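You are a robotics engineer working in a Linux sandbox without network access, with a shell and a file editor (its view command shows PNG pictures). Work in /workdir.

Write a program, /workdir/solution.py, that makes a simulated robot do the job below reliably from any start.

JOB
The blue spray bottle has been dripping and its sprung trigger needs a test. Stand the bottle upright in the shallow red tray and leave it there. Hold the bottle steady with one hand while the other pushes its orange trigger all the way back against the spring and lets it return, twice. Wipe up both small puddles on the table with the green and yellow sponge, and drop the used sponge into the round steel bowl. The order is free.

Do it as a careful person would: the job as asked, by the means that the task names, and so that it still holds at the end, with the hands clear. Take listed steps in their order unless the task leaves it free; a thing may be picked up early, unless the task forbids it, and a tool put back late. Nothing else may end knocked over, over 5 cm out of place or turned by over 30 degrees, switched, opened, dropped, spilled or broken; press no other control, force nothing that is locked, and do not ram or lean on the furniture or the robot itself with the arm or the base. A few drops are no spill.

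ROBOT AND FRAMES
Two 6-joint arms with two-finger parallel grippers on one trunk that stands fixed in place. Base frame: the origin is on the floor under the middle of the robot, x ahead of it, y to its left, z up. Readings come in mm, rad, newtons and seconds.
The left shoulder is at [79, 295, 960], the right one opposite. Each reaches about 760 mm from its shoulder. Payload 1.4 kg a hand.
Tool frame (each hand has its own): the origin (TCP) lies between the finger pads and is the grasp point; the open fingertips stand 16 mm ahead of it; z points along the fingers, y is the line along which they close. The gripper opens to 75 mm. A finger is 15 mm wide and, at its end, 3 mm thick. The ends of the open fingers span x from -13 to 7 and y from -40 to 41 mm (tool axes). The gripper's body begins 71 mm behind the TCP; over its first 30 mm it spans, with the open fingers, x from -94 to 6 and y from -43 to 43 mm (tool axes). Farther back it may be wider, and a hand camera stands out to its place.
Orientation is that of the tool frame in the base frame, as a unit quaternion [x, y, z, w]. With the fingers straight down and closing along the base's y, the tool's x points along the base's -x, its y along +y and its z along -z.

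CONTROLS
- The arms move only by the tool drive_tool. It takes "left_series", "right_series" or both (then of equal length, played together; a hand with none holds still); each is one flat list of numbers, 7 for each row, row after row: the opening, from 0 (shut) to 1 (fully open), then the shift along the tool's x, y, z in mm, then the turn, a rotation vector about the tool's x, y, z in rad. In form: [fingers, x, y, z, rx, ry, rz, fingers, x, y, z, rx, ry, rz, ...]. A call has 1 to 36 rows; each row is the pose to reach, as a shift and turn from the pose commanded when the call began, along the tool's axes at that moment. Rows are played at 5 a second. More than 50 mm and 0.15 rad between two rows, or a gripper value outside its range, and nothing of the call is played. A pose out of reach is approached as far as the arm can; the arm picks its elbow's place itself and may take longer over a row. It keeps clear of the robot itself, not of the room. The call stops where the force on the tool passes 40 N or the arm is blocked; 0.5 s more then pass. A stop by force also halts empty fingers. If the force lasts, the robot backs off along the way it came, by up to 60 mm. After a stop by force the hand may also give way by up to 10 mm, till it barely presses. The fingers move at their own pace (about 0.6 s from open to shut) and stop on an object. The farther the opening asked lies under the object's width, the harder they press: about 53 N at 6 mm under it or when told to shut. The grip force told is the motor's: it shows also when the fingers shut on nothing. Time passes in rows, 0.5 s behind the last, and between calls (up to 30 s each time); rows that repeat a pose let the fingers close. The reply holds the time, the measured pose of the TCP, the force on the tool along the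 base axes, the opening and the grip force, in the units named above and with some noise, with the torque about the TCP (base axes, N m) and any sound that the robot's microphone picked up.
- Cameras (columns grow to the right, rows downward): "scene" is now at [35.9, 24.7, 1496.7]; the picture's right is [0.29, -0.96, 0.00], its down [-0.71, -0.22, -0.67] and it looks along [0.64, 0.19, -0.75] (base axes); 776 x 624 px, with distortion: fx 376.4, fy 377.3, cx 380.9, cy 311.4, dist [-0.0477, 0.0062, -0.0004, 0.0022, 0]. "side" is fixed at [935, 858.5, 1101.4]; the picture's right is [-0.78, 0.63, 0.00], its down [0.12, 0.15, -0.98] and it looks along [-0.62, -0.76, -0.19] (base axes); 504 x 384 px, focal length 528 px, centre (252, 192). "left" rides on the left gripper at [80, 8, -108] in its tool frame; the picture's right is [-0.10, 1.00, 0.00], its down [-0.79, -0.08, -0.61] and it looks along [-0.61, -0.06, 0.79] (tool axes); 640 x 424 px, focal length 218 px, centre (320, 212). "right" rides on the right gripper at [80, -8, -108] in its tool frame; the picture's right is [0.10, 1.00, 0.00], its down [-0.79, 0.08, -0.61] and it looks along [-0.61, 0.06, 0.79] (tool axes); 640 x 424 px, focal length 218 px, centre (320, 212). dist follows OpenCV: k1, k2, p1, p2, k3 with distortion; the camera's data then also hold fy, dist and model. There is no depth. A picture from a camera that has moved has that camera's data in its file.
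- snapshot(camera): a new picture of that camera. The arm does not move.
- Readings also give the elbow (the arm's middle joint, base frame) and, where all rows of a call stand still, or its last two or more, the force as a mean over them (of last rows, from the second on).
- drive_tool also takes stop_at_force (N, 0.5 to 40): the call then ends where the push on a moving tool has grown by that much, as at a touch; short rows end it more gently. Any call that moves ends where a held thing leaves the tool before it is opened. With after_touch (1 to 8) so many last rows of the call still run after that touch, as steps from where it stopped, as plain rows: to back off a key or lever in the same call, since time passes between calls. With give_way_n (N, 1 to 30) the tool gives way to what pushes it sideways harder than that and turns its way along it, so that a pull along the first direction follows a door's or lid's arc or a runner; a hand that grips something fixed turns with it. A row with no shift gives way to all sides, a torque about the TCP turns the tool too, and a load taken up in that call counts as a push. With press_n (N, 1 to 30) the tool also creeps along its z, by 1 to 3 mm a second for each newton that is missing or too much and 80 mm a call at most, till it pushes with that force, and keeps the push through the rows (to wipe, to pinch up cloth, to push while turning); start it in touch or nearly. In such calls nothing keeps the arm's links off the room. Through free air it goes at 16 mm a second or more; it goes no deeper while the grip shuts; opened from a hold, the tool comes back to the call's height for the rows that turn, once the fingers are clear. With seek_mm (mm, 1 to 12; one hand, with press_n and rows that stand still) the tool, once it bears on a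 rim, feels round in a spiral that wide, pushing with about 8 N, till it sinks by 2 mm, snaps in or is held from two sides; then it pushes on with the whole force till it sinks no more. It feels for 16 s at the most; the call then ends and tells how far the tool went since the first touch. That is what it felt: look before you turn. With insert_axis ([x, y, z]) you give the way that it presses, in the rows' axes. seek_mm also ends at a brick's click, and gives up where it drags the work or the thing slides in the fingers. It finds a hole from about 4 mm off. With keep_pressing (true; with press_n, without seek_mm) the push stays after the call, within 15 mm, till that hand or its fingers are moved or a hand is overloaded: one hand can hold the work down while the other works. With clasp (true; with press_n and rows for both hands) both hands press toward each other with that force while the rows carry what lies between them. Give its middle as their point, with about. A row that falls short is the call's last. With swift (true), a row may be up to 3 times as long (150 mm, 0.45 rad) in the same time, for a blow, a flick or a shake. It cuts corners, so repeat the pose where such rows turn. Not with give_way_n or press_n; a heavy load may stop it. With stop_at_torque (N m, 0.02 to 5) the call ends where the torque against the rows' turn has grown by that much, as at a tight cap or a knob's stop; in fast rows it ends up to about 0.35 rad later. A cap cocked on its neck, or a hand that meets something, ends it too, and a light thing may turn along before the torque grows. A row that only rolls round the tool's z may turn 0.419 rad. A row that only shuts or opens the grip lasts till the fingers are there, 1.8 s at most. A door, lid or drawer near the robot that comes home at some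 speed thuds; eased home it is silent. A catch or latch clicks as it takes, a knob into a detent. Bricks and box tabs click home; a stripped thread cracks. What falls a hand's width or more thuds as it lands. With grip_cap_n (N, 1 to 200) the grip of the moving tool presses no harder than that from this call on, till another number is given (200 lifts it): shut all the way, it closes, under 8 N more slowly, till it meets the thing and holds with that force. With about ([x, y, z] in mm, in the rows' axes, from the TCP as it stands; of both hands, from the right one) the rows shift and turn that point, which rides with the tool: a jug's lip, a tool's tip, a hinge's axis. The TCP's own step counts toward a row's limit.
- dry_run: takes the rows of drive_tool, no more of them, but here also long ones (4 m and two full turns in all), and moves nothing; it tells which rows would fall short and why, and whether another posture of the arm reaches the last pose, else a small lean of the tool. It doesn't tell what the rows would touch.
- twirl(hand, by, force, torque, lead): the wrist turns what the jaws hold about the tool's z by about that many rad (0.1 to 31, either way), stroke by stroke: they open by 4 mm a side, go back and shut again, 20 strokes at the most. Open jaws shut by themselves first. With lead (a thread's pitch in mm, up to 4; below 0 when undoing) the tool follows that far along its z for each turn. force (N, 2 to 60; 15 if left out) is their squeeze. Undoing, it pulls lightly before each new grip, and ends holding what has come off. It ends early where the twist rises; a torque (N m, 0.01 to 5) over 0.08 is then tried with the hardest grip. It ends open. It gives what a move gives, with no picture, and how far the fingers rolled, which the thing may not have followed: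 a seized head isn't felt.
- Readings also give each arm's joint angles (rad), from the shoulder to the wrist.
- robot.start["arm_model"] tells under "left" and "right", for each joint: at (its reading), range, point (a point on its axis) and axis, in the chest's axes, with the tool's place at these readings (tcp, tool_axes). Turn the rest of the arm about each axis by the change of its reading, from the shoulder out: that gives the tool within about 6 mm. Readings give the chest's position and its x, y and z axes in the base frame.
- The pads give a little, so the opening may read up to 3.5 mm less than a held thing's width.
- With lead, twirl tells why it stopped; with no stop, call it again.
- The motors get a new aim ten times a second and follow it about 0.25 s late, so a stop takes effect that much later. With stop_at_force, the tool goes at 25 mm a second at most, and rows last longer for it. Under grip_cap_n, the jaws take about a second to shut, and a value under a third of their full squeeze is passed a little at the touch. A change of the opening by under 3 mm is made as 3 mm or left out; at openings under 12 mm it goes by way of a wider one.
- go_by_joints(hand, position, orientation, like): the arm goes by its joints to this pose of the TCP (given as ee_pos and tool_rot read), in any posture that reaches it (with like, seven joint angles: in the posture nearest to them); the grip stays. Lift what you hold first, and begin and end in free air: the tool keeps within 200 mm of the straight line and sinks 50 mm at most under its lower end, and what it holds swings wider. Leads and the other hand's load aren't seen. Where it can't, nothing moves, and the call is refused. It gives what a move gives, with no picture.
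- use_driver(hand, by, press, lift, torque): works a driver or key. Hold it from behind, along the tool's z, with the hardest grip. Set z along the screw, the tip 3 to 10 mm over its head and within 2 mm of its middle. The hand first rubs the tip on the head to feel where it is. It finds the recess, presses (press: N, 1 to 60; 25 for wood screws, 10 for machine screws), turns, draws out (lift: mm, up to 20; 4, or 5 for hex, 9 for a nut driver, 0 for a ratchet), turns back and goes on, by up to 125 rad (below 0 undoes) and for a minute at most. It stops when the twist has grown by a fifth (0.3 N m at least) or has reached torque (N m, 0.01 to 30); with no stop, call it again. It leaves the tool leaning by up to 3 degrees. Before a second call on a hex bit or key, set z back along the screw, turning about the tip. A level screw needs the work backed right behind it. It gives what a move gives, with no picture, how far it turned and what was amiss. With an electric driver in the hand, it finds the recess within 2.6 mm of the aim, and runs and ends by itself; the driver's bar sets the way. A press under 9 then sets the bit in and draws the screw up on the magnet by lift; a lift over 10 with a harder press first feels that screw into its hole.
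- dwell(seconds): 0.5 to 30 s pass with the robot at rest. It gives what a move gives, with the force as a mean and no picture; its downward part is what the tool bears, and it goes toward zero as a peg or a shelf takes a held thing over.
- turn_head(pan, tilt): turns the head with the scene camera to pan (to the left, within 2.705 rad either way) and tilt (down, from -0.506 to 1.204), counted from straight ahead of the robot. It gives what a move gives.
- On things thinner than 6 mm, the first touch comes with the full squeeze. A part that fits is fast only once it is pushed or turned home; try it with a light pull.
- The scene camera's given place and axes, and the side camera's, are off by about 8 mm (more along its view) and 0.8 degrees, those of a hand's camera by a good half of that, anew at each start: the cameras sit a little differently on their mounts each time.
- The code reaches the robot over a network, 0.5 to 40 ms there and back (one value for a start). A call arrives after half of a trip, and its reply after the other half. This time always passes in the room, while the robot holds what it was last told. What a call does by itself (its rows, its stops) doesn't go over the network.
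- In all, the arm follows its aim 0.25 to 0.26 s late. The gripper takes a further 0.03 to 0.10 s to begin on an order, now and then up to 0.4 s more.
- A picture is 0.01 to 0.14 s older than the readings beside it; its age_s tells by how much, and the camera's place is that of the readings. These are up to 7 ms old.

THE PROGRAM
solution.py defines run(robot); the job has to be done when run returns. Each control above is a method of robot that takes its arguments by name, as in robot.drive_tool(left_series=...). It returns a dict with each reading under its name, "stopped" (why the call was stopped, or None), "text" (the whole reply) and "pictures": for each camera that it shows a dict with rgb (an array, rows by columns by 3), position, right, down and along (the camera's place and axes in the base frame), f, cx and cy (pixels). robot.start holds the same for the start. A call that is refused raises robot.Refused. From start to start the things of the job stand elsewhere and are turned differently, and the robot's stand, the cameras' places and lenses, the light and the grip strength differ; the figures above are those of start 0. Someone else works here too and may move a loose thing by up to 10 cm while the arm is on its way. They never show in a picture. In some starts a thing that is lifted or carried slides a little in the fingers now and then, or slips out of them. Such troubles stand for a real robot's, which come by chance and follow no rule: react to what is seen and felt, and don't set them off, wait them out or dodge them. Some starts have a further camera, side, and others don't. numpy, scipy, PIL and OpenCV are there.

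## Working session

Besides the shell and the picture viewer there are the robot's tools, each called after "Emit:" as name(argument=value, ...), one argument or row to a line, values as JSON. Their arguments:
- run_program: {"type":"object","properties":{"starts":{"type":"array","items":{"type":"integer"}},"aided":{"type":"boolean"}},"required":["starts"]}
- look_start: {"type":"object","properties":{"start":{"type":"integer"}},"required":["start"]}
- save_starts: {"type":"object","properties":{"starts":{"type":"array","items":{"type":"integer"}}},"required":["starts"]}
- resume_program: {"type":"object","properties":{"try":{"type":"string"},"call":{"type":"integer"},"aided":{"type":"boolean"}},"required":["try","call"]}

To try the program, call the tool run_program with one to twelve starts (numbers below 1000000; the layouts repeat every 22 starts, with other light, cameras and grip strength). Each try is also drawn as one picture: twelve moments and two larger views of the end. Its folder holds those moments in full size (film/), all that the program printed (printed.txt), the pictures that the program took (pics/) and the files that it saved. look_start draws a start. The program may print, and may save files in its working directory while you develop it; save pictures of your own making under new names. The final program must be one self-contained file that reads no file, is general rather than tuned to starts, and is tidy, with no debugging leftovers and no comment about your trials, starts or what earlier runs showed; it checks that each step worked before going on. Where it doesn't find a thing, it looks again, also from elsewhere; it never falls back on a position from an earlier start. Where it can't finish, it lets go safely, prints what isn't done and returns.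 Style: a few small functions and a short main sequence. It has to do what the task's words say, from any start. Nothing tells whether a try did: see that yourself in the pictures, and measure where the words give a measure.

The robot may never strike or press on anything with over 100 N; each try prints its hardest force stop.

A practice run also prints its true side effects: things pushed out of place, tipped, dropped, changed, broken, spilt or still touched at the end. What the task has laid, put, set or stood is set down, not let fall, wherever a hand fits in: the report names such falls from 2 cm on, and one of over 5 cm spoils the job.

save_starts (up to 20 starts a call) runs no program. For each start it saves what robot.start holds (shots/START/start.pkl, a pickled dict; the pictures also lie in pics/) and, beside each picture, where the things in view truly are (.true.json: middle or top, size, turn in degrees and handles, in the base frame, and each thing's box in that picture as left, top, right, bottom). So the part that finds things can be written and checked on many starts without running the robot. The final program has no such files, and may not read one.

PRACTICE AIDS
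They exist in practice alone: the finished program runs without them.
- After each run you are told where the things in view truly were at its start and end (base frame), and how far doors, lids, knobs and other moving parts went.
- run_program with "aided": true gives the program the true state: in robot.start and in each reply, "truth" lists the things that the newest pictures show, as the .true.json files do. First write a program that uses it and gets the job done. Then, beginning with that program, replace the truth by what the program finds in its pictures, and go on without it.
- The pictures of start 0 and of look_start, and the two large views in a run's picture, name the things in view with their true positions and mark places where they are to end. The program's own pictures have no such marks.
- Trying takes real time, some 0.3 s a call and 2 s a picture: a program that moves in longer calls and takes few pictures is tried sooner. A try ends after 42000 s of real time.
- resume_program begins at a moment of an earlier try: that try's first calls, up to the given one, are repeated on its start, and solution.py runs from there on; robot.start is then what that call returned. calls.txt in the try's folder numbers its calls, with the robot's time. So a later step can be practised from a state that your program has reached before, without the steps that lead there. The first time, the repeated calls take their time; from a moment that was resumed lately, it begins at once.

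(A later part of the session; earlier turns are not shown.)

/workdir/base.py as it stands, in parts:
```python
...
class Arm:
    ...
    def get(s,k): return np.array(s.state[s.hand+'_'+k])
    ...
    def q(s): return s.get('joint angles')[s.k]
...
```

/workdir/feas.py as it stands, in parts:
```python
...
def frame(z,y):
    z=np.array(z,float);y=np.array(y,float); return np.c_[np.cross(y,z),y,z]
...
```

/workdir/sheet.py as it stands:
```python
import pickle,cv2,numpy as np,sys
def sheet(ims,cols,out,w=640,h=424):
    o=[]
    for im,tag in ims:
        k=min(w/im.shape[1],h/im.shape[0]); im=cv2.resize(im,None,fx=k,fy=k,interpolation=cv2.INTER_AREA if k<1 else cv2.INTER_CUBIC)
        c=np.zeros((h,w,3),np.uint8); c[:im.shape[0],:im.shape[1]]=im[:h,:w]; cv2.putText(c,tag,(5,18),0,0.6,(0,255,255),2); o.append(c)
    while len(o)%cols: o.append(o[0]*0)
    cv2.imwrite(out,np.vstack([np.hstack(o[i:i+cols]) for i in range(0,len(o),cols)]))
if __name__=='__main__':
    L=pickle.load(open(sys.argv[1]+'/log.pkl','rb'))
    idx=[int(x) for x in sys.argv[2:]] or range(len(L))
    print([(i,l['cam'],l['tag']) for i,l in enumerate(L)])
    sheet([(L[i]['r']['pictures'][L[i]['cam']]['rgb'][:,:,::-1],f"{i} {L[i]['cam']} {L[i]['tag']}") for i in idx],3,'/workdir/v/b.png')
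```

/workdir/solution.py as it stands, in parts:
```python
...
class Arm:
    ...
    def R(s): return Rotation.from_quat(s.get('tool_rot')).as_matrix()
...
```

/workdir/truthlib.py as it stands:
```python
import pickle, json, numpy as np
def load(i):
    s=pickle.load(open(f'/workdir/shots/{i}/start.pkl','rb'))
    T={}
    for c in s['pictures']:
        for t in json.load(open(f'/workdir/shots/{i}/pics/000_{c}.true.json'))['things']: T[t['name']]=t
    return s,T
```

View /workdir/v/b.png

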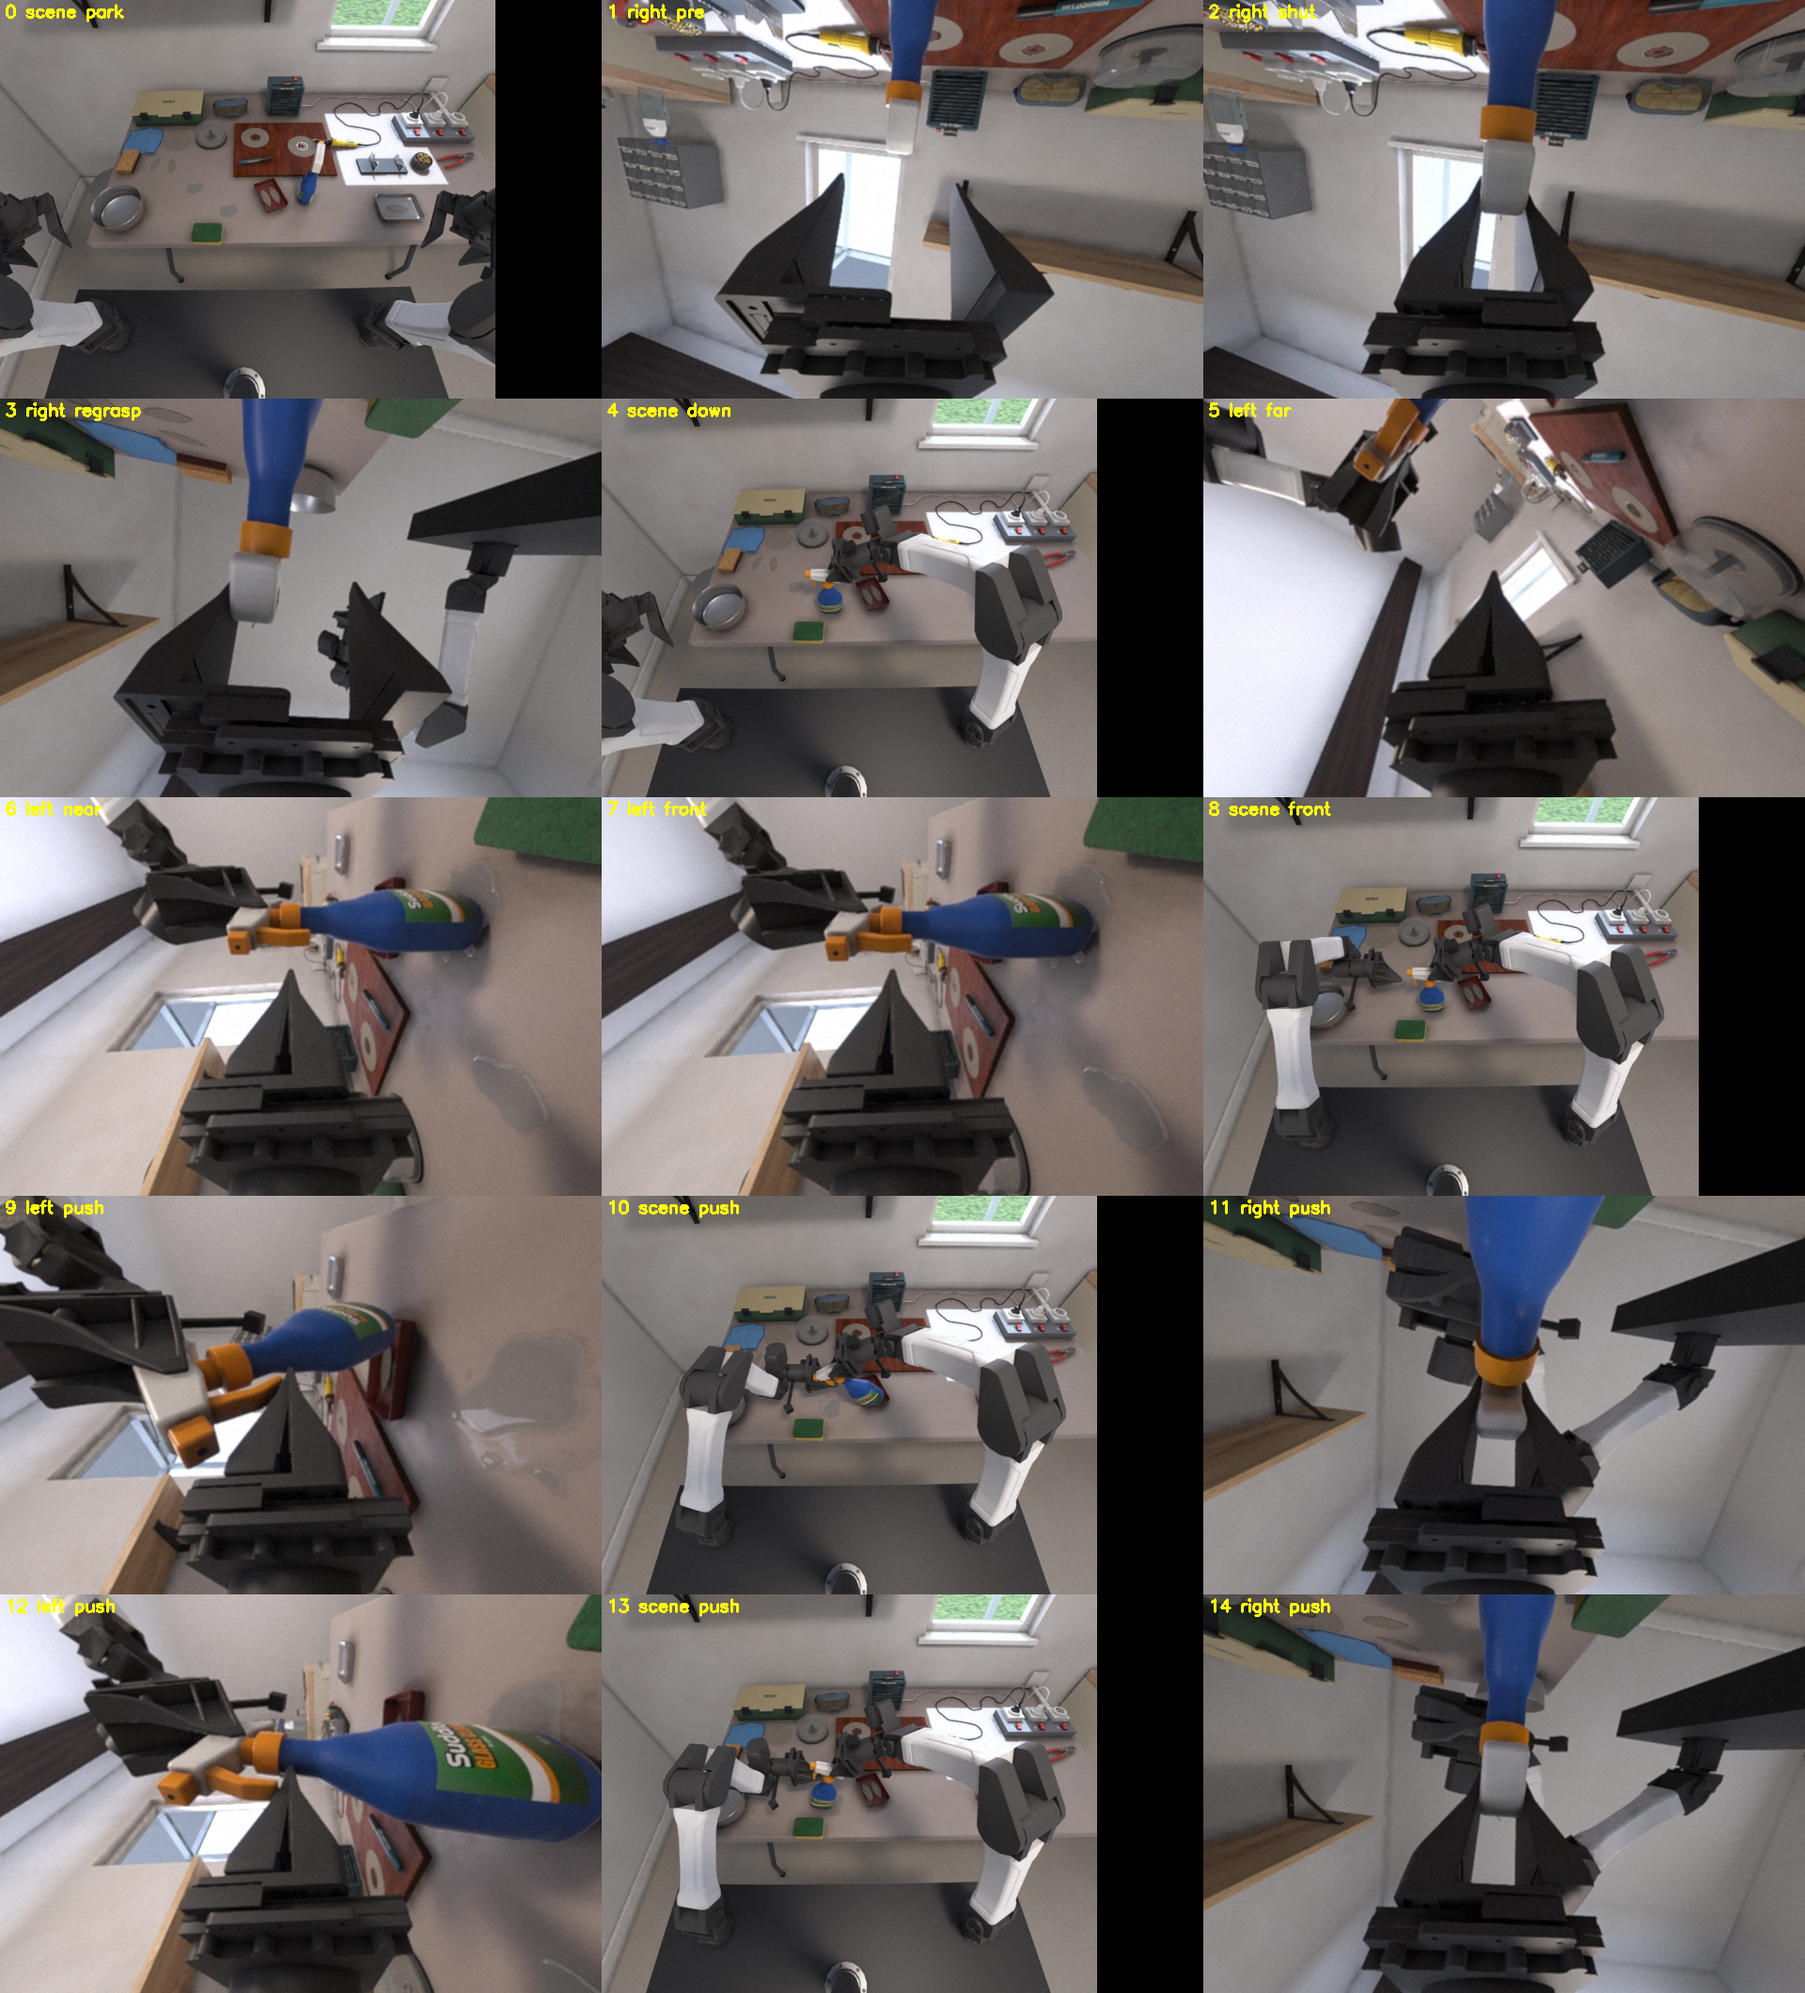

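```bash
cd /workdir; cat e3.py | tail -32; for s in 24 46 68 90 1 23; do echo == $s; grep -E "^push|STOP" runs/006_start$s/printed.txt | awk 'NR%3==0' | cut -c1-210 | head -9; done
```

```text
    A.line(g+35*UP,R,step=20); A.settle(g+35*UP,R); show(st,'over')
    A.line(g,R,step=10)
    for k in range(7):
        nudge({A:(g-8*UP,R)}); show(st,'down')
    g=A.p
    snap(robot,st,'scene','down'); show(st,'down')
    u=flat(ty); v=np.cross(UP,u)
    h=np.array(tr(st,'trigger')['handles'][0])
    RL=tool(ty-np.pi/2,np.radians(85)); p=h+u*25-3*UP-v*3
    L.open=0
    L.swing(p+v*150,RL); L.settle(p+v*150,RL); snap(robot,st,'left','far')
    L.line(p+v*60,RL); L.settle(p+v*60,RL); snap(robot,st,'left','near')
    L.line(p,RL,step=10); L.settle(p,RL); snap(robot,st,'left','front');show(st,'front')
    pc,Rc=L.p,L.R
    for k in range(40):
        goal=p+u*((L.p-p)@u-9); d=L.R.T@(goal-L.p); w=rotvec(L.R.T@RL)
        pc=pc+Rc@d; Rc=Rc@rot(w)
        nudge({L:(goal,RL),A:(g,R)})
        qc,e=L.ik(pc,Rc,L.q)
        print(k,'tg',tr(st,'trigger')['now'],'F',L.get('ft_force'),'T',L.get('wrist_torque').tolist(),'off',pc-L.p,round(np.linalg.norm(pc-L.p)),np.degrees(rotvec(Rc@L.R.T)),'dq',np.degrees(qc-L.q),round(e))
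        if st['stopped']: break
    for k in range(25):
        nudge({L:(p+u*min(0,(L.p-p)@u+12),RL),A:(g,R)})
        if (L.p-p)@u>-12: break
    show(st,'back')
    for F in (10,20,28,28):
        r=robot.drive_tool(left_series=[0,0,0,0,0,0,0]*15,press_n=F,insert_axis=[float(x) for x in L.R.T@-u]); st.update(r); show(st,'press %d %s'%(F,r['stopped']))
        print([l for l in r['text'].split('\n') if not l.startswith(('left_','right_','chest','head'))])
    L.line(p+v*100,RL)
    A.grip(1); show(st,'open')
    A.line(A.p-R[:,2]*80,step=10); show(st,'away')
    save(); print('\n'*3000)
== 24
push 2 | b ([518.0, -93.0, 878.0], -159.0, 2, 764.0) tg -0.0 L [557.5, -79.8, 940.9] [5.0, -2.1, -4.3] R [510.7, -98.4, 972.4] [-2.6, -0.3, 2.4] 23.8
push 5 | b ([518.0, -92.0, 878.0], -159.0, 2, 764.0) tg -0.0 L [552.8, -80.7, 940.4] [9.1, -2.8, -2.2] R [509.3, -97.2, 972.5] [-0.2, 1.7, 4.7] 23.8
push 8 | b ([517.0, -92.0, 878.0], -158.0, 3, 764.0) tg 1.9 L [550.0, -81.7, 940.3] [9.9, -0.5, -3.8] R [509.3, -97.0, 972.5] [-7.4, -1.3, 4.1] 23.8
push 11 | b ([516.0, -90.0, 878.0], -158.0, 2, 764.0) tg 11.1 L [543.4, -83.2, 939.4] [16.9, -2.2, -2.8] R [508.9, -96.7, 972.1] [-10.0, -2.2, 8.0] 23.8
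push 14 | b ([515.0, -88.0, 878.0], -158.0, 2, 764.0) tg 12.6 L [540.2, -83.7, 939.6] [17.3, 2.1, -4.7] R [508.5, -95.7, 972.0] [-15.7, -3.6, 8.4] 23.8
push 17 | b ([514.0, -88.0, 878.0], -158.0, 2, 764.0) tg 15.3 L [537.7, -84.4, 940.0] [21.8, 1.7, -2.6] R [508.2, -95.3, 972.1] [-16.5, -1.9, 10.8] 23.8
push 20 | b ([513.0, -87.0, 878.0], -158.0, 2, 764.0) tg 19.3 L [534.3, -85.8, 940.7] [29.8, 1.0, -5.1] R [508.3, -95.4, 972.1] [-21.0, -2.0, 12.3] 23.8
== 46
push 1 | b ([514.0, -233.0, 873.0], 164.0, 0, 760.0) tg -0.0 L [561.7, -172.4, 931.2] [-3.8, 9.8, 1.0] R [514.0, -126.3, 957.8] [2.6, -5.0, 1.0] 0.0
push 4 | b ([514.0, -233.0, 873.0], 164.0, 0, 760.0) tg -0.0 L [561.6, -172.6, 931.0] [-3.8, 10.2, 0.8] R [513.9, -126.4, 957.7] [2.5, -3.7, 1.1] 0.0
push 7 | b ([514.0, -233.0, 873.0], 164.0, 0, 760.0) tg -0.0 L [561.5, -172.7, 930.9] [-3.5, 10.4, 1.8] R [513.8, -126.5, 957.5] [2.1, -3.6, 0.7] 0.0
push 10 | b ([514.0, -233.0, 873.0], 164.0, 0, 760.0) tg -0.0 L [561.6, -172.8, 930.9] [-2.4, 10.7, 1.3] R [513.8, -126.5, 957.5] [2.2, -3.9, 0.8] 0.0
push 13 | b ([514.0, -233.0, 873.0], 164.0, 0, 760.0) tg -0.0 L [561.5, -173.0, 930.7] [-3.1, 10.5, 1.3] R [513.7, -126.6, 957.4] [1.4, -4.2, 0.7] 0.0
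push 16 | b ([514.0, -233.0, 873.0], 164.0, 0, 760.0) tg -0.0 L [561.5, -173.1, 930.6] [-3.4, 9.4, 0.4] R [513.7, -126.7, 957.3] [2.2, -3.5, 0.8] 0.0
push 19 | b ([514.0, -233.0, 873.0], 164.0, 0, 760.0) tg -0.0 L [561.4, -173.2, 930.5] [-3.0, 10.4, 0.6] R [513.6, -126.8, 957.2] [2.3, -4.7, 1.4] 0.0
push 22 | b ([514.0, -233.0, 873.0], 164.0, 0, 760.0) tg -0.0 L [561.5, -173.4, 929.9] [-3.3, 9.3, 1.6] R [513.5, -126.9, 957.0] [2.5, -4.8, 0.8] 0.0
push 25 | b ([514.0, -233.0, 873.0], 164.0, 0, 760.0) tg -0.0 L [561.4, -173.5, 929.8] [-3.0, 8.9, 1.7] R [513.4, -127.1, 956.9] [1.4, -4.2, 0.5] 0.0
== 68
push 2 | b ([521.0, -92.0, 878.0], -160.0, 2, 765.0) tg -0.0 L [559.5, -79.8, 939.3] [2.8, -0.3, -1.0] R [511.6, -98.1, 971.4] [-2.9, 0.3, 1.3] 23.8
push 5 | b ([521.0, -92.0, 878.0], -159.0, 2, 764.0) tg -0.0 L [554.8, -79.2, 939.8] [9.2, -1.1, -0.7] R [511.1, -96.9, 971.5] [-2.4, -1.1, 3.3] 23.8
push 8 | b ([520.0, -91.0, 878.0], -159.0, 2, 764.0) tg 3.8 L [550.5, -80.3, 939.7] [8.2, 2.4, -4.6] R [510.6, -97.2, 971.5] [-2.8, -1.1, 5.0] 23.8
push 11 | b ([519.0, -90.0, 878.0], -159.0, 2, 764.0) tg 12.9 L [544.1, -82.5, 939.2] [13.5, 2.5, -4.5] R [509.7, -96.0, 971.4] [-8.8, -3.1, 6.9] 23.8
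push 14 | b ([518.0, -89.0, 878.0], -158.0, 2, 764.0) tg 13.4 L [541.3, -82.4, 939.9] [17.3, 3.0, -5.2] R [509.1, -95.2, 971.6] [-12.4, -2.5, 9.3] 23.8
push 17 | b ([517.0, -89.0, 878.0], -158.0, 2, 764.0) tg 20.0 L [537.9, -85.6, 940.3] [24.3, 2.1, -5.1] R [509.5, -96.4, 971.3] [-15.5, -2.6, 13.2] 23.8
== 90
push 2 | b ([516.0, -93.0, 878.0], -159.0, 2, 764.0) tg -0.0 L [556.8, -79.7, 941.1] [0.6, -1.3, 0.7] R [508.9, -98.8, 971.7] [-0.1, 0.9, 3.5] 23.7
push 5 | b ([516.0, -92.0, 878.0], -158.0, 3, 763.0) tg -0.0 L [551.6, -79.6, 940.4] [4.8, -0.3, -1.9] R [509.3, -97.0, 971.8] [-2.7, -0.5, 8.1] 23.7
push 8 | b ([515.0, -91.0, 878.0], -158.0, 3, 763.0) tg 2.9 L [548.6, -80.9, 940.1] [11.6, -1.1, -3.4] R [509.2, -96.8, 971.7] [-9.6, -2.5, 5.5] 23.7
push 11 | b ([515.0, -90.0, 878.0], -158.0, 3, 763.0) tg 10.8 L [543.8, -82.5, 939.7] [17.1, -1.0, -3.0] R [509.8, -96.3, 971.7] [-10.0, -1.9, 6.8] 23.7
push 14 | b ([512.0, -89.0, 878.0], -158.0, 3, 763.0) tg 10.9 L [539.9, -82.6, 940.3] [22.6, -0.4, -4.3] R [508.5, -95.4, 972.2] [-10.0, 0.4, 10.7] 23.7
push 17 | b ([511.0, -88.0, 878.0], -157.0, 3, 763.0) tg 15.1 L [536.0, -84.0, 940.5] [23.7, 0.2, -5.4] R [507.4, -95.5, 971.8] [-18.7, -1.8, 11.2] 23.7
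push 20 | b ([511.0, -88.0, 878.0], -157.0, 3, 763.0) tg 20.0 L [533.3, -86.2, 941.0] [27.1, 1.7, -5.5] R [508.3, -96.3, 971.7] [-20.7, -0.8, 15.0] 23.7
== 1
push 2 | b ([477.0, -96.0, 880.0], 157.0, 7, 763.0) tg -0.0 L [514.0, -80.8, 936.1] [-1.5, 0.9, -0.4] R [475.7, -82.8, 967.0] [-2.3, -2.5, 0.3] 23.8
push 5 | b ([470.0, -105.0, 880.0], 157.0, 10, 762.0) tg -0.0 L [502.9, -89.2, 935.1] [3.8, 3.4, -0.9] R [470.5, -86.2, 965.8] [-3.2, 1.5, 6.9] 23.8
push 8 | b ([464.0, -101.0, 880.0], 159.0, 11, 763.0) tg -0.0 L [480.6, -88.8, 935.6] [19.1, -4.2, -6.2] R [467.2, -81.3, 965.2] [-8.5, 0.4, 7.8] 23.8
push 11 | b ([467.0, -100.0, 879.0], 158.0, 10, 763.0) tg -0.0 L [484.4, -88.5, 937.3] [11.7, -1.5, -5.8] R [471.6, -82.9, 965.5] [-14.9, -3.0, 7.7] 23.8
push 14 | b ([470.0, -95.0, 879.0], 158.0, 8, 763.0) tg -0.0 L [486.4, -84.8, 937.4] [-2.8, 3.0, -5.7] R [473.6, -81.1, 966.2] [-15.4, -1.8, 9.4] 23.8
push 17 | b ([471.0, -95.0, 879.0], 158.0, 8, 763.0) tg -0.0 L [486.5, -84.3, 937.4] [2.1, 3.7, -6.9] R [474.0, -80.9, 966.4] [-15.2, -0.5, 9.7] 23.8
push 20 | b ([471.0, -95.0, 879.0], 158.0, 8, 763.0) tg -0.0 L [486.7, -84.5, 937.7] [16.1, 0.8, -4.2] R [474.3, -80.9, 966.5] [-15.4, -0.9, 9.7] 23.8
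push 23 | b ([475.0, -97.0, 880.0], 158.0, 9, 763.0) tg -0.0 L [489.2, -85.8, 938.8] [19.3, 1.5, -4.1] R [476.9, -81.7, 966.5] [-15.0, 1.2, 11.0] 23.8
push 26 | b ([475.0, -97.0, 880.0], 158.0, 8, 763.0) tg -0.0 L [489.2, -85.8, 938.8] [16.0, 0.4, -3.8] R [477.0, -81.8, 966.6] [-14.7, -1.1, 8.0] 23.8
== 23
push 2 | b ([475.0, -98.0, 880.0], 158.0, 9, 763.0) tg -0.0 L [512.4, -82.8, 932.3] [6.1, -1.5, -0.7] R [473.8, -83.5, 964.9] [-3.4, -4.0, -1.9] 24.0
push 5 | b ([473.0, -103.0, 880.0], 158.0, 10, 762.0) tg -0.0 L [507.0, -86.2, 935.2] [3.5, 2.5, -3.9] R [472.6, -85.8, 964.7] [-2.3, 1.1, 3.3] 24.0
push 8 | b ([468.0, -98.0, 880.0], 159.0, 10, 763.0) tg -0.0 L [483.4, -86.2, 938.4] [18.5, -3.3, -5.3] R [469.0, -80.6, 964.4] [-9.6, -3.8, 2.8] 24.0
push 11 | b ([469.0, -98.0, 880.0], 159.0, 10, 763.0) tg -0.0 L [485.8, -87.0, 939.6] [3.1, 0.9, -5.9] R [470.9, -82.1, 964.3] [-13.9, -2.9, 6.5] 24.0
push 14 | b ([472.0, -95.0, 880.0], 159.0, 8, 763.0) tg -0.0 L [487.8, -83.2, 940.0] [2.0, 1.1, -6.0] R [473.1, -81.0, 964.9] [-14.9, -0.6, 6.4] 24.0
push 17 | b ([477.0, -93.0, 880.0], 159.0, 8, 763.0) tg -0.0 L [490.2, -81.8, 940.4] [5.4, 1.5, -4.7] R [476.1, -79.9, 965.6] [-15.0, 0.0, 5.9] 24.0
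push 20 | b ([477.0, -93.0, 880.0], 158.0, 8, 763.0) tg -0.0 L [490.6, -83.4, 940.9] [16.8, 0.9, -5.4] R [476.9, -80.9, 965.5] [-15.5, -2.7, 4.0] 24.0
push 23 | b ([477.0, -93.0, 880.0], 158.0, 8, 763.0) tg -0.0 L [490.5, -83.8, 941.1] [16.9, 1.6, -4.0] R [476.8, -81.1, 965.6] [-14.5, -2.7, 3.6] 24.0
push 26 | b ([477.0, -95.0, 880.0], 158.0, 8, 763.0) tg -0.0 L [490.0, -85.5, 941.5] [18.5, 0.9, -5.6] R [476.0, -82.1, 965.8] [-13.4, -3.0, 2.7] 24.0
```

```bash
cd /workdir
python3 -c "
from truthlib import *
np.set_printoptions(precision=3,suppress=True,linewidth=200)
for i in (0,5):
  s,T=load(i)
  for h in ('left','right'):
    m=s['arm_model'][h]
    print(i,h,s['chest position'])
    if i==0 or h=='left':
      for k in m: print(k,np.array(m[k]).tolist())
"; sed -n 1,60p runs/003_start3/solution.py | tail -5; cat e1.py
```

```text
0 left [0.1, -0.0, 960.0]
at [0.23318, 0.17296, 0.0, 1.5043, 1.47445, 1.56765, 0.23248]
range [[-2.58309, 3.01942], [-1.53589, 2.05949], [0.0, 0.0], [0.03491, 3.05433], [-1.53589, 1.53589], [0.03491, 3.10669], [-2.05949, 2.05949]]
point [[60.0, 300.0, -40.9], [79.5, 295.4, 0.0], [79.5, 295.4, 0.0], [123.7, 284.9, 260.1], [366.9, 227.1, 293.7], [404.6, 218.2, 219.3], [365.8, 227.3, 184.4]]
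axis [[0.0, 0.0, -1.0], [0.2311, 0.9729, 0.0], [0.0, 0.0, 0.0], [0.2311, 0.9729, 0.0], [0.2311, 0.9729, 0.0], [0.9729, -0.2311, -0.0102], [0.0106, 0.0007, 0.9999]]
slides [False, False, False, False, False, False, False]
tcp [320.4, 227.2, 53.9]
tool_axes [[-0.9999, 0.0006, 0.0106], [0.0006, 1.0, -0.0007], [-0.0106, -0.0007, -0.9999]]
0 right [0.1, -0.0, 960.0]
at [-0.38607, 0.11118, 0.0, 1.58825, 1.43728, 1.58109, -0.38275]
range [[-2.58309, 3.01942], [-1.53589, 2.05949], [0.0, 0.0], [0.03491, 3.05433], [-1.53589, 1.53589], [0.03491, 3.10669], [-2.05949, 2.05949]]
point [[60.0, -300.0, -40.9], [78.5, -307.5, 0.0], [78.5, -307.5, 0.0], [105.7, -318.5, 262.4], [337.9, -412.9, 290.4], [374.8, -428.0, 216.6], [338.3, -413.5, 181.1]]
axis [[0.0, 0.0, 1.0], [0.3766, 0.9264, 0.0], [0.0, 0.0, 0.0], [0.3766, 0.9264, 0.0], [0.3766, 0.9264, 0.0], [-0.9264, 0.3766, -0.0049], [0.0007, -0.0114, -0.9999]]
slides [False, False, False, False, False, False, False]
tcp [294.3, -414.8, 50.1]
tool_axes [[-1.0, 0.0034, -0.0007], [0.0034, 0.9999, -0.0114], [0.0007, -0.0114, -0.9999]]
5 left [0.0, 0.0, 959.8]
at [0.51976, 0.24016, 0.0, 1.41808, 1.48039, 1.57254, 0.51522]
range [[-2.58309, 3.01942], [-1.53589, 2.05949], [0.0, 0.0], [0.03491, 3.05433], [-1.53589, 1.53589], [0.03491, 3.10669], [-2.05949, 2.05949]]
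point [[60.0, 300.0, -40.9], [77.3, 290.0, 0.0], [77.3, 290.0, 0.0], [131.9, 258.8, 256.4], [348.2, 135.0, 294.8], [382.7, 115.3, 220.9], [348.6, 134.9, 185.5]]
axis [[0.0, 0.0, -1.0], [0.4967, 0.8679, 0.0], [0.0, 0.0, 0.0], [0.4967, 0.8679, 0.0], [0.4967, 0.8679, 0.0], [0.8679, -0.4967, 0.0028], [-0.0033, -0.0001, 1.0]]
slides [False, False, False, False, False, False, False]
tcp [305.0, 135.1, 54.3]
tool_axes [[-1.0, 0.0046, -0.0033], [0.0046, 1.0, 0.0001], [0.0033, 0.0001, -1.0]]
5 right [0.0, 0.0, 959.8]
    def line(s,p,R=None,step=30,**kw):
        p0,R0=s.p,s.R; R=R0 if R is None else R; p=np.array(p,float)
        w=rotvec(R@R0.T); n=int(max(np.linalg.norm(p-p0)/step,np.linalg.norm(w)/0.12))+1
        return s.play([(p0+(p-p0)*t,rot(w*t)@R0) for t in np.arange(1,n+1)/n],p0,R0,**kw)
    def swing(s,p,R):
def run(robot):
    st=dict(robot.start); L=Arm(robot,'left',st); Rr=Arm(robot,'right',st)
    print(robot.start.get('truth'))
    r=L.swing([200,420,1015],tool(0.6,0)); print(r['text']); print(r.keys(), list(r['pictures']))
    Rr.swing([200,-420,1015],tool(-0.6,0))
    r=robot.turn_head(pan=0,tilt=1.0); print(r['text'],list(r['pictures']))
    snap(robot,st,'scene','park')
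    for p,R in [([420,200,960],tool(0,0)),([450,200,880],tool(0,0)),([450,200,880],tool(1.2,0)),([450,200,880],tool(-1.2,0)),([560,200,880],tool(0,0.4)),([450,100,930],tool(-0.8,1.0))]:
        L.swing(p,R); L.settle(p,R,4); snap(robot,st,'left',str(p))
    snap(robot,st,'scene','x'); snap(robot,st,'side','x')
    save()
```

```bash
mkdir -p /workdir/src && cd /workdir/src && cat > a_motion.py <<'E'
"""Wipe up two puddles, test a spray bottle's trigger and stand the bottle in the red tray.

Lengths are in mm, angles in rad. A pose is a pair (position, rotation matrix) in the base frame.
"""
import itertools
from math import acos, asin, atan2, cos, hypot, pi, sin

import cv2
import numpy as np
from scipy.spatial.transform import Rotation

TABLE = 760.0
X, Y, UP = np.eye(3)


class Trouble(Exception):
    """A step did not work out."""


# ---------------------------------------------------------------- geometry

def rot(vector):
    return cv2.Rodrigues(np.asarray(vector, float))[0]


def rotvec(matrix):
    return Rotation.from_matrix(matrix).as_rotvec()


def flat(heading):
    return np.array([cos(heading), sin(heading), 0.0])


def wrap(angle, period=2 * pi):
    return (angle + period / 2) % period - period / 2


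def tool(heading, lean, roll=0.0):
    """Fingers down, leant toward `heading`; without roll the hand camera is on the near side."""
    return rot(UP * heading) @ rot(Y * (pi - lean)) @ rot(UP * roll)


def backed(pose, distance):
    """The pose drawn back along the fingers."""
    return pose[0] - distance * pose[1][:, 2], pose[1]


def raised(pose, height):
    return pose[0] + height * UP, pose[1]


# ---------------------------------------------------------------- arms

SHOULDER, UPPER_ARM, FOREARM, WRIST = 20.0, 264.0, 252.2, 74.0
FOREARM_KINK = 0.240
HAND = np.array([44.0, 0.0, 166.0])
LIMITS = np.array([[-2.5, -1.53, 0.35, -1.53, -1.53, -2.05], [2.5, 2.05, 2.75, 1.53, 1.53, 2.05]])
HAND_BALLS = np.array([[-3, 38, 6, 12], [-3, -38, 6, 12], [-20, 42, -30, 22], [-20, -42, -30, 22],
                       [-45, 0, -95, 55], [80, 0, -108, 32], [-44, 0, -166, 48]], float)


class Arm:
    """One arm: its kinematics, and moves that work against the give of its soft joints."""

    def __init__(self, robot, readings, hand):
        self.robot, self.readings, self.hand = robot, readings, hand
        self.base = np.add(readings["chest position"], readings["arm_model"][hand]["point"][0] * (X + Y))
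        side = np.sign(self.base[1])
        self.home = np.array([200.0, side * 420, 1015.0]), tool(side * 0.6, 0)
        self.opening = 1.0

    def read(self, name):
        return np.array(self.readings[f"{self.hand}_{name}"])

    @property
    def pose(self):
        return self.read("ee_pos"), Rotation.from_quat(self.read("tool_rot")).as_matrix()

    def joints(self, pose):
        """Swivel, shoulder, elbow and three wrist angles that give the pose."""
        x, y, z = pose[0] - pose[1] @ HAND - self.base
        swivel = atan2(y, x)
        m = rot(UP * -swivel) @ pose[1]
        pitch = atan2(m[0, 2], m[2, 2]) % (2 * pi)
        out, z = hypot(x, y) - SHOULDER - WRIST * sin(pitch), z - WRIST * cos(pitch)
        bend = (out ** 2 + z ** 2 - UPPER_ARM ** 2 - FOREARM ** 2) / (2 * UPPER_ARM * FOREARM)
        bend = acos(max(-1.0, min(1.0, bend)))
        shoulder = atan2(out, z) - atan2(FOREARM * sin(bend), UPPER_ARM + FOREARM * cos(bend))
        elbow = bend + FOREARM_KINK
        return np.array([swivel, shoulder, elbow, pitch - shoulder - elbow,
                         -asin(max(-1.0, min(1.0, m[1, 2]))), atan2(m[1, 0], m[1, 1])])

    def slack(self, *poses):
        """How far the joints stay from their limits in all these poses; below 0: out of reach."""
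        angles = np.array([self.joints(pose) for pose in poses])
        return min((angles - LIMITS[0]).min(), (LIMITS[1] - angles).min())

    def chain(self, angles):
        """The elbow, the wrist and the tool's pose at these joint angles."""
        swivel, shoulder, elbow, wrist, bend, roll = angles
        out, pitch = flat(swivel), shoulder + elbow + wrist
        links = [(SHOULDER, pi / 2), (UPPER_ARM, shoulder), (FOREARM, shoulder + elbow - FOREARM_KINK), (WRIST, pitch)]
        points = self.base + np.cumsum([n * (sin(a) * out + cos(a) * UP) for n, a in links], axis=0)
        turn = rot(UP * swivel) @ rot(Y * pitch) @ rot(X * bend) @ rot(UP * roll)
        return points[1], points[2], (points[3] + turn @ HAND, turn)

    def balls(self, angles):
        """Centres and radii of balls that cover the hand and the forearm."""
        elbow, wrist, (place, turn) = self.chain(angles)
        centres = np.vstack([place + HAND_BALLS[:, :3] @ turn.T, np.linspace(wrist, elbow, 5)])
        return centres, np.r_[HAND_BALLS[:, 3], [45] * 5]

    def play(self, poses, **options):
        """Go through poses, counted from the first. Returns why the arm stopped early, or None."""
        for first in range(0, len(poses) - 1, 36):
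            place, turn = poses[first]
            rows = [np.r_[self.opening, turn.T @ (p - place), rotvec(turn.T @ r)] for p, r in poses[first + 1:first + 37]]
            series = {f"{self.hand}_series": np.ravel(rows).tolist()}
            self.readings.update(self.robot.drive_tool(**series, **options))
            if self.readings["stopped"]:
                return self.readings["stopped"]
        return None

    def line(self, goal, step=30, **options):
        place, turn = self.pose
        shift, spin = goal[0] - place, rotvec(goal[1] @ turn.T)
        count = int(max(np.linalg.norm(shift) / step, np.linalg.norm(spin) / 0.11)) + 1
        return self.play([(place + shift * t, rot(spin * t) @ turn) for t in np.linspace(0, 1, count + 1)], **options)

    def settle(self, goal, within=2.0, tries=5):
        """Add what is still missing to the command until the readings are at the goal."""
        for _ in range(tries):
            place, turn = self.pose
            if np.linalg.norm(goal[0] - place) < within and np.linalg.norm(rotvec(goal[1] @ turn.T)) < within / 70:
                return True
            if self.line(goal, step=15):
                break
        return False

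    def grip(self, opening, **options):
        self.opening = opening
        self.play([self.pose] * 2, **options)
        return float(self.read("gripper_width"))

    def travel(self, goal, obstacles):
        """Swing to the goal by the joints, round the obstacles (centres and radii of balls)."""
        start, end = self.joints(self.pose), self.joints(goal)
        need = min(35, *(clearance(self.balls(angles), obstacles) - 3 for angles in (start, end)))
        chance = np.random.default_rng(0)
        for spread in np.linspace(0, 0.9, 400):
            via = np.clip((start + end) / 2 + spread * chance.normal(size=6), LIMITS[0] + 0.05, LIMITS[1] - 0.05)
            path = np.vstack([np.linspace(start, via, 60), np.linspace(via, end, 60)])
            if all(clearance(self.balls(angles), obstacles) > need for angles in path[::4]):
                if self.play(thinned([self.chain(angles)[2] for angles in path])):
                    raise Trouble(f"the {self.hand} arm was stopped on its way")
                return
        raise Trouble(f"no free way for the {self.hand} arm")


def thinned(poses):
    """As few of the poses as the limits on a row allow."""
    kept = [poses[0]]
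    for pose, after in zip(poses[1:], poses[2:]):
        if np.linalg.norm(after[0] - kept[-1][0]) > 42 or np.linalg.norm(rotvec(after[1] @ kept[-1][1].T)) > 0.145:
            kept.append(pose)
    return kept + [poses[-1]]


def clearance(balls, obstacles):
    """The least gap between two sets of balls, or of the first to the low things on the table."""
    (centres, radii), (others, sizes) = balls, obstacles
    gaps = np.linalg.norm(centres[:, None] - others, axis=2) - radii[:, None] - sizes
    return min(gaps.min(), (centres[:, 2] - radii).min() - TABLE - 70)
E
cat > ../dev.py <<'E'


# ---- development wrapper
import pickle, time
np.set_printoptions(precision=1, suppress=True, linewidth=200)
LOG = []
class Spy:
    def __init__(s, robot): s.robot = robot; s.start = robot.start; s.Refused = robot.Refused; s.tag = ''; s.n = 0
    def __getattr__(s, k):
        def f(**kw):
            r = getattr(s.robot, k)(**kw); s.n += 1
            if r.get('stopped'): print('  STOP', s.n, r['stopped'])
            if k == 'snapshot':
                r2 = {a: b for a, b in r.items() if a != 'text'}
                LOG.append(dict(tag=s.tag + ' c%d' % s.n, cam=kw['camera'], r=r2))
            return r
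        return f
def tr(st, n):
    return next((t for t in st.get('truth', []) if n in t['name']), None)
_run = run
def run(robot):
    spy = Spy(robot); t0 = time.time()
    try: _run(spy)
    except Exception:
        import traceback; traceback.print_exc(); print(traceback.format_exc())
    for l in LOG:
        for p in l['r']['pictures'].values(): p['rgb'] = cv2.imencode('.png', p['rgb'])[1]
    pickle.dump(LOG, open('log.pkl', 'wb'))
    print('calls', spy.n, 'real', round(time.time() - t0))
    print('\n' * 3000)
E
cd /workdir; cat > t1.py <<'E'
exec(open('src/a_motion.py').read())
from truthlib import *
s,T=load(0)
for h in ('left','right'):
    a=Arm(None,s,h); q=a.joints(a.pose); print(q, s[h+'_joint angles'], a.chain(q)[2][0], a.pose[0], a.slack(a.pose), a.slack(a.home))
import pickle
L=pickle.load(open('runs/008_start24/log.pkl','rb'))
for l in L[3:10:2]:
    s.update(l['r'])
    for h in ('left','right'):
        a=Arm(None,s,h); q=a.joints(a.pose); print(q.round(3), s[h+'_joint angles'], np.abs(a.chain(q)[2][1]-a.pose[1]).max())
E
python3 t1.py; df -h /workdir | tail -1; du -sh runs
```

```text
[-0.23452532  0.17246594  1.50564656  1.47320634  0.00232376 -0.23451402] [0.234, 0.173, 0.0, 1.504, 1.475, 1.567, 0.232] [ 320.4  226.9 1013.9] [ 320.4  226.9 1013.9] 0.05679365928422353 0.0626893575278813
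[-0.38651359  0.11097267  1.59011817  1.43600039  0.01112358 -0.38253863] [-0.386, 0.112, 0.0, 1.588, 1.436, 1.581, -0.382] [ 294.2 -415.  1010. ] [ 294.2 -415.  1010. ] 0.09399961041462523 0.0626893575278813
[-0.235  0.172  1.506  1.473  0.002 -0.235] [0.234, 0.173, 0.0, 1.504, 1.475, 1.567, 0.232] 1.1102230246251565e-16
[-0.387  0.111  1.59   1.436  0.011 -0.383] [-0.386, 0.112, 0.0, 1.588, 1.436, 1.581, -0.382] 4.440892098500626e-16
[-0.235  0.172  1.506  1.473  0.002 -0.235] [0.234, 0.173, 0.0, 1.504, 1.475, 1.567, 0.232] 1.1102230246251565e-16
[-0.387  0.111  1.59   1.436  0.011 -0.383] [-0.386, 0.112, 0.0, 1.588, 1.436, 1.581, -0.382] 4.440892098500626e-16
[-0.235  0.172  1.506  1.473  0.002 -0.235] [0.234, 0.173, 0.0, 1.504, 1.475, 1.567, 0.232] 1.1102230246251565e-16
[-0.387  0.111  1.59   1.436  0.011 -0.383] [-0.386, 0.112, 0.0, 1.588, 1.436, 1.581, -0.382] 4.440892098500626e-16
[-0.235  0.172  1.506  1.473  0.002 -0.235] [0.234, 0.173, 0.0, 1.504, 1.475, 1.567, 0.232] 1.1102230246251565e-16
[-0.387  0.111  1.59   1.436  0.011 -0.383] [-0.386, 0.112, 0.0, 1.588, 1.436, 1.581, -0.382] 4.440892098500626e-16
/dev/vda        252G  1.9G   80G   3% /
213M	runs
```

```bash
cd /workdir; cat > e5.py <<'E'

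def bottle_balls(xy):
    return np.array([np.r_[xy, TABLE + z] for z in (40, 100, 150, 195)]), np.array([45, 45, 50, 60.])
def run(robot):
    st = dict(robot.start); L, R = Arm(robot, st, 'left'), Arm(robot, st, 'right')
    T = {t['name']: t for t in st['truth']}
    def snap(cam, tag):
        robot.tag = tag; r = robot.snapshot(camera=cam); LOG[-1]['st'] = {k: v for k, v in st.items() if k.startswith(('left', 'right'))}
        T.update({t['name']: t for t in r['truth']})
    robot.turn_head(pan=0, tilt=1.0)
    far = (np.array([[2000., 0, 0]]), np.array([1.]))
    for a in (L, R): a.travel(a.home, far)
    snap('scene', 'park'); snap('left', 'park'); snap('right', 'park')
    b = T['spray bottle']; yaw = np.radians(b['yaw'] + 180); ax = np.r_[b['centre'][:2], 760] - 9.5 * flat(yaw)
    obs = bottle_balls(ax[:2])
    s = T['sponge']; c = np.array(s['corners'])[:, :2]; e = max(c[1] - c[0], c[2] - c[1], key=np.linalg.norm); sy = atan2(e[1], e[0])
    g = max(((np.r_[c.mean(0), 786], tool(sy + f, 0.35)) for f in (0, pi)), key=lambda g: L.slack(g, backed(g, 80)))
    print('sponge slack', L.slack(g, backed(g, 80)))
    L.travel(backed(g, 80), obs); L.settle(backed(g, 80)); snap('left', 'sponge')
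    g = (np.array([470, 190, 900.]), tool(-0.3, 0.2)); L.travel(g, obs); snap('left', 'puddles')
    L.travel(L.home, obs)
    best = None
    for f, be, tw in itertools.product((0, pi), np.radians([0, 15, 30, 45, 60]), np.radians([0, -20, 20])):
        g = (ax + 207 * UP, tool(yaw + f + tw, be))
        for pre in (backed(g, 75), (g[0] - 90 * flat(yaw + f + tw) + 10 * UP, g[1])):
            sc = min(R.slack(g, pre, raised(g, 35)), 0.3) - abs(tw) - 0.05 * abs(be - 0.5)
            if best is None or sc > best[0]: best = (sc, g, pre, np.degrees([f, be, tw]))
    sc, g, pre, par = best; print('bottle', round(sc, 2), par)
    R.travel(pre, obs); R.settle(pre); snap('right', 'pre'); snap('scene', 'pre')
    mid = ((g[0] + pre[0]) / 2, g[1]); R.settle(mid); snap('right', 'mid')
E
cat src/a_motion.py e5.py dev.py > solution.py
cat > lg.py <<'E'
import pickle,cv2,numpy as np,glob
def loadlog(d):
    L=pickle.load(open(d+'/log.pkl','rb'))
    for l in L:
        for p in l['r']['pictures'].values():
            if p['rgb'].ndim<3: p['rgb']=cv2.imdecode(p['rgb'],1)
        l['pic']=l['r']['pictures'][l['cam']]; l['T']={t['name']:t for t in l['r'].get('truth',[])}
    return L
def runs(prefix): return sorted(glob.glob('/workdir/runs/%s*'%prefix),key=lambda d:(d.split('/')[-1][:3],int(d.split('start')[-1].split('_')[0])))
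E
sed -i "s/L=pickle.load(open(sys.argv\[1\]+'\/log.pkl','rb'))/from lg import loadlog; L=loadlog(sys.argv[1])/" sheet.py
```

```text
(no output)
```

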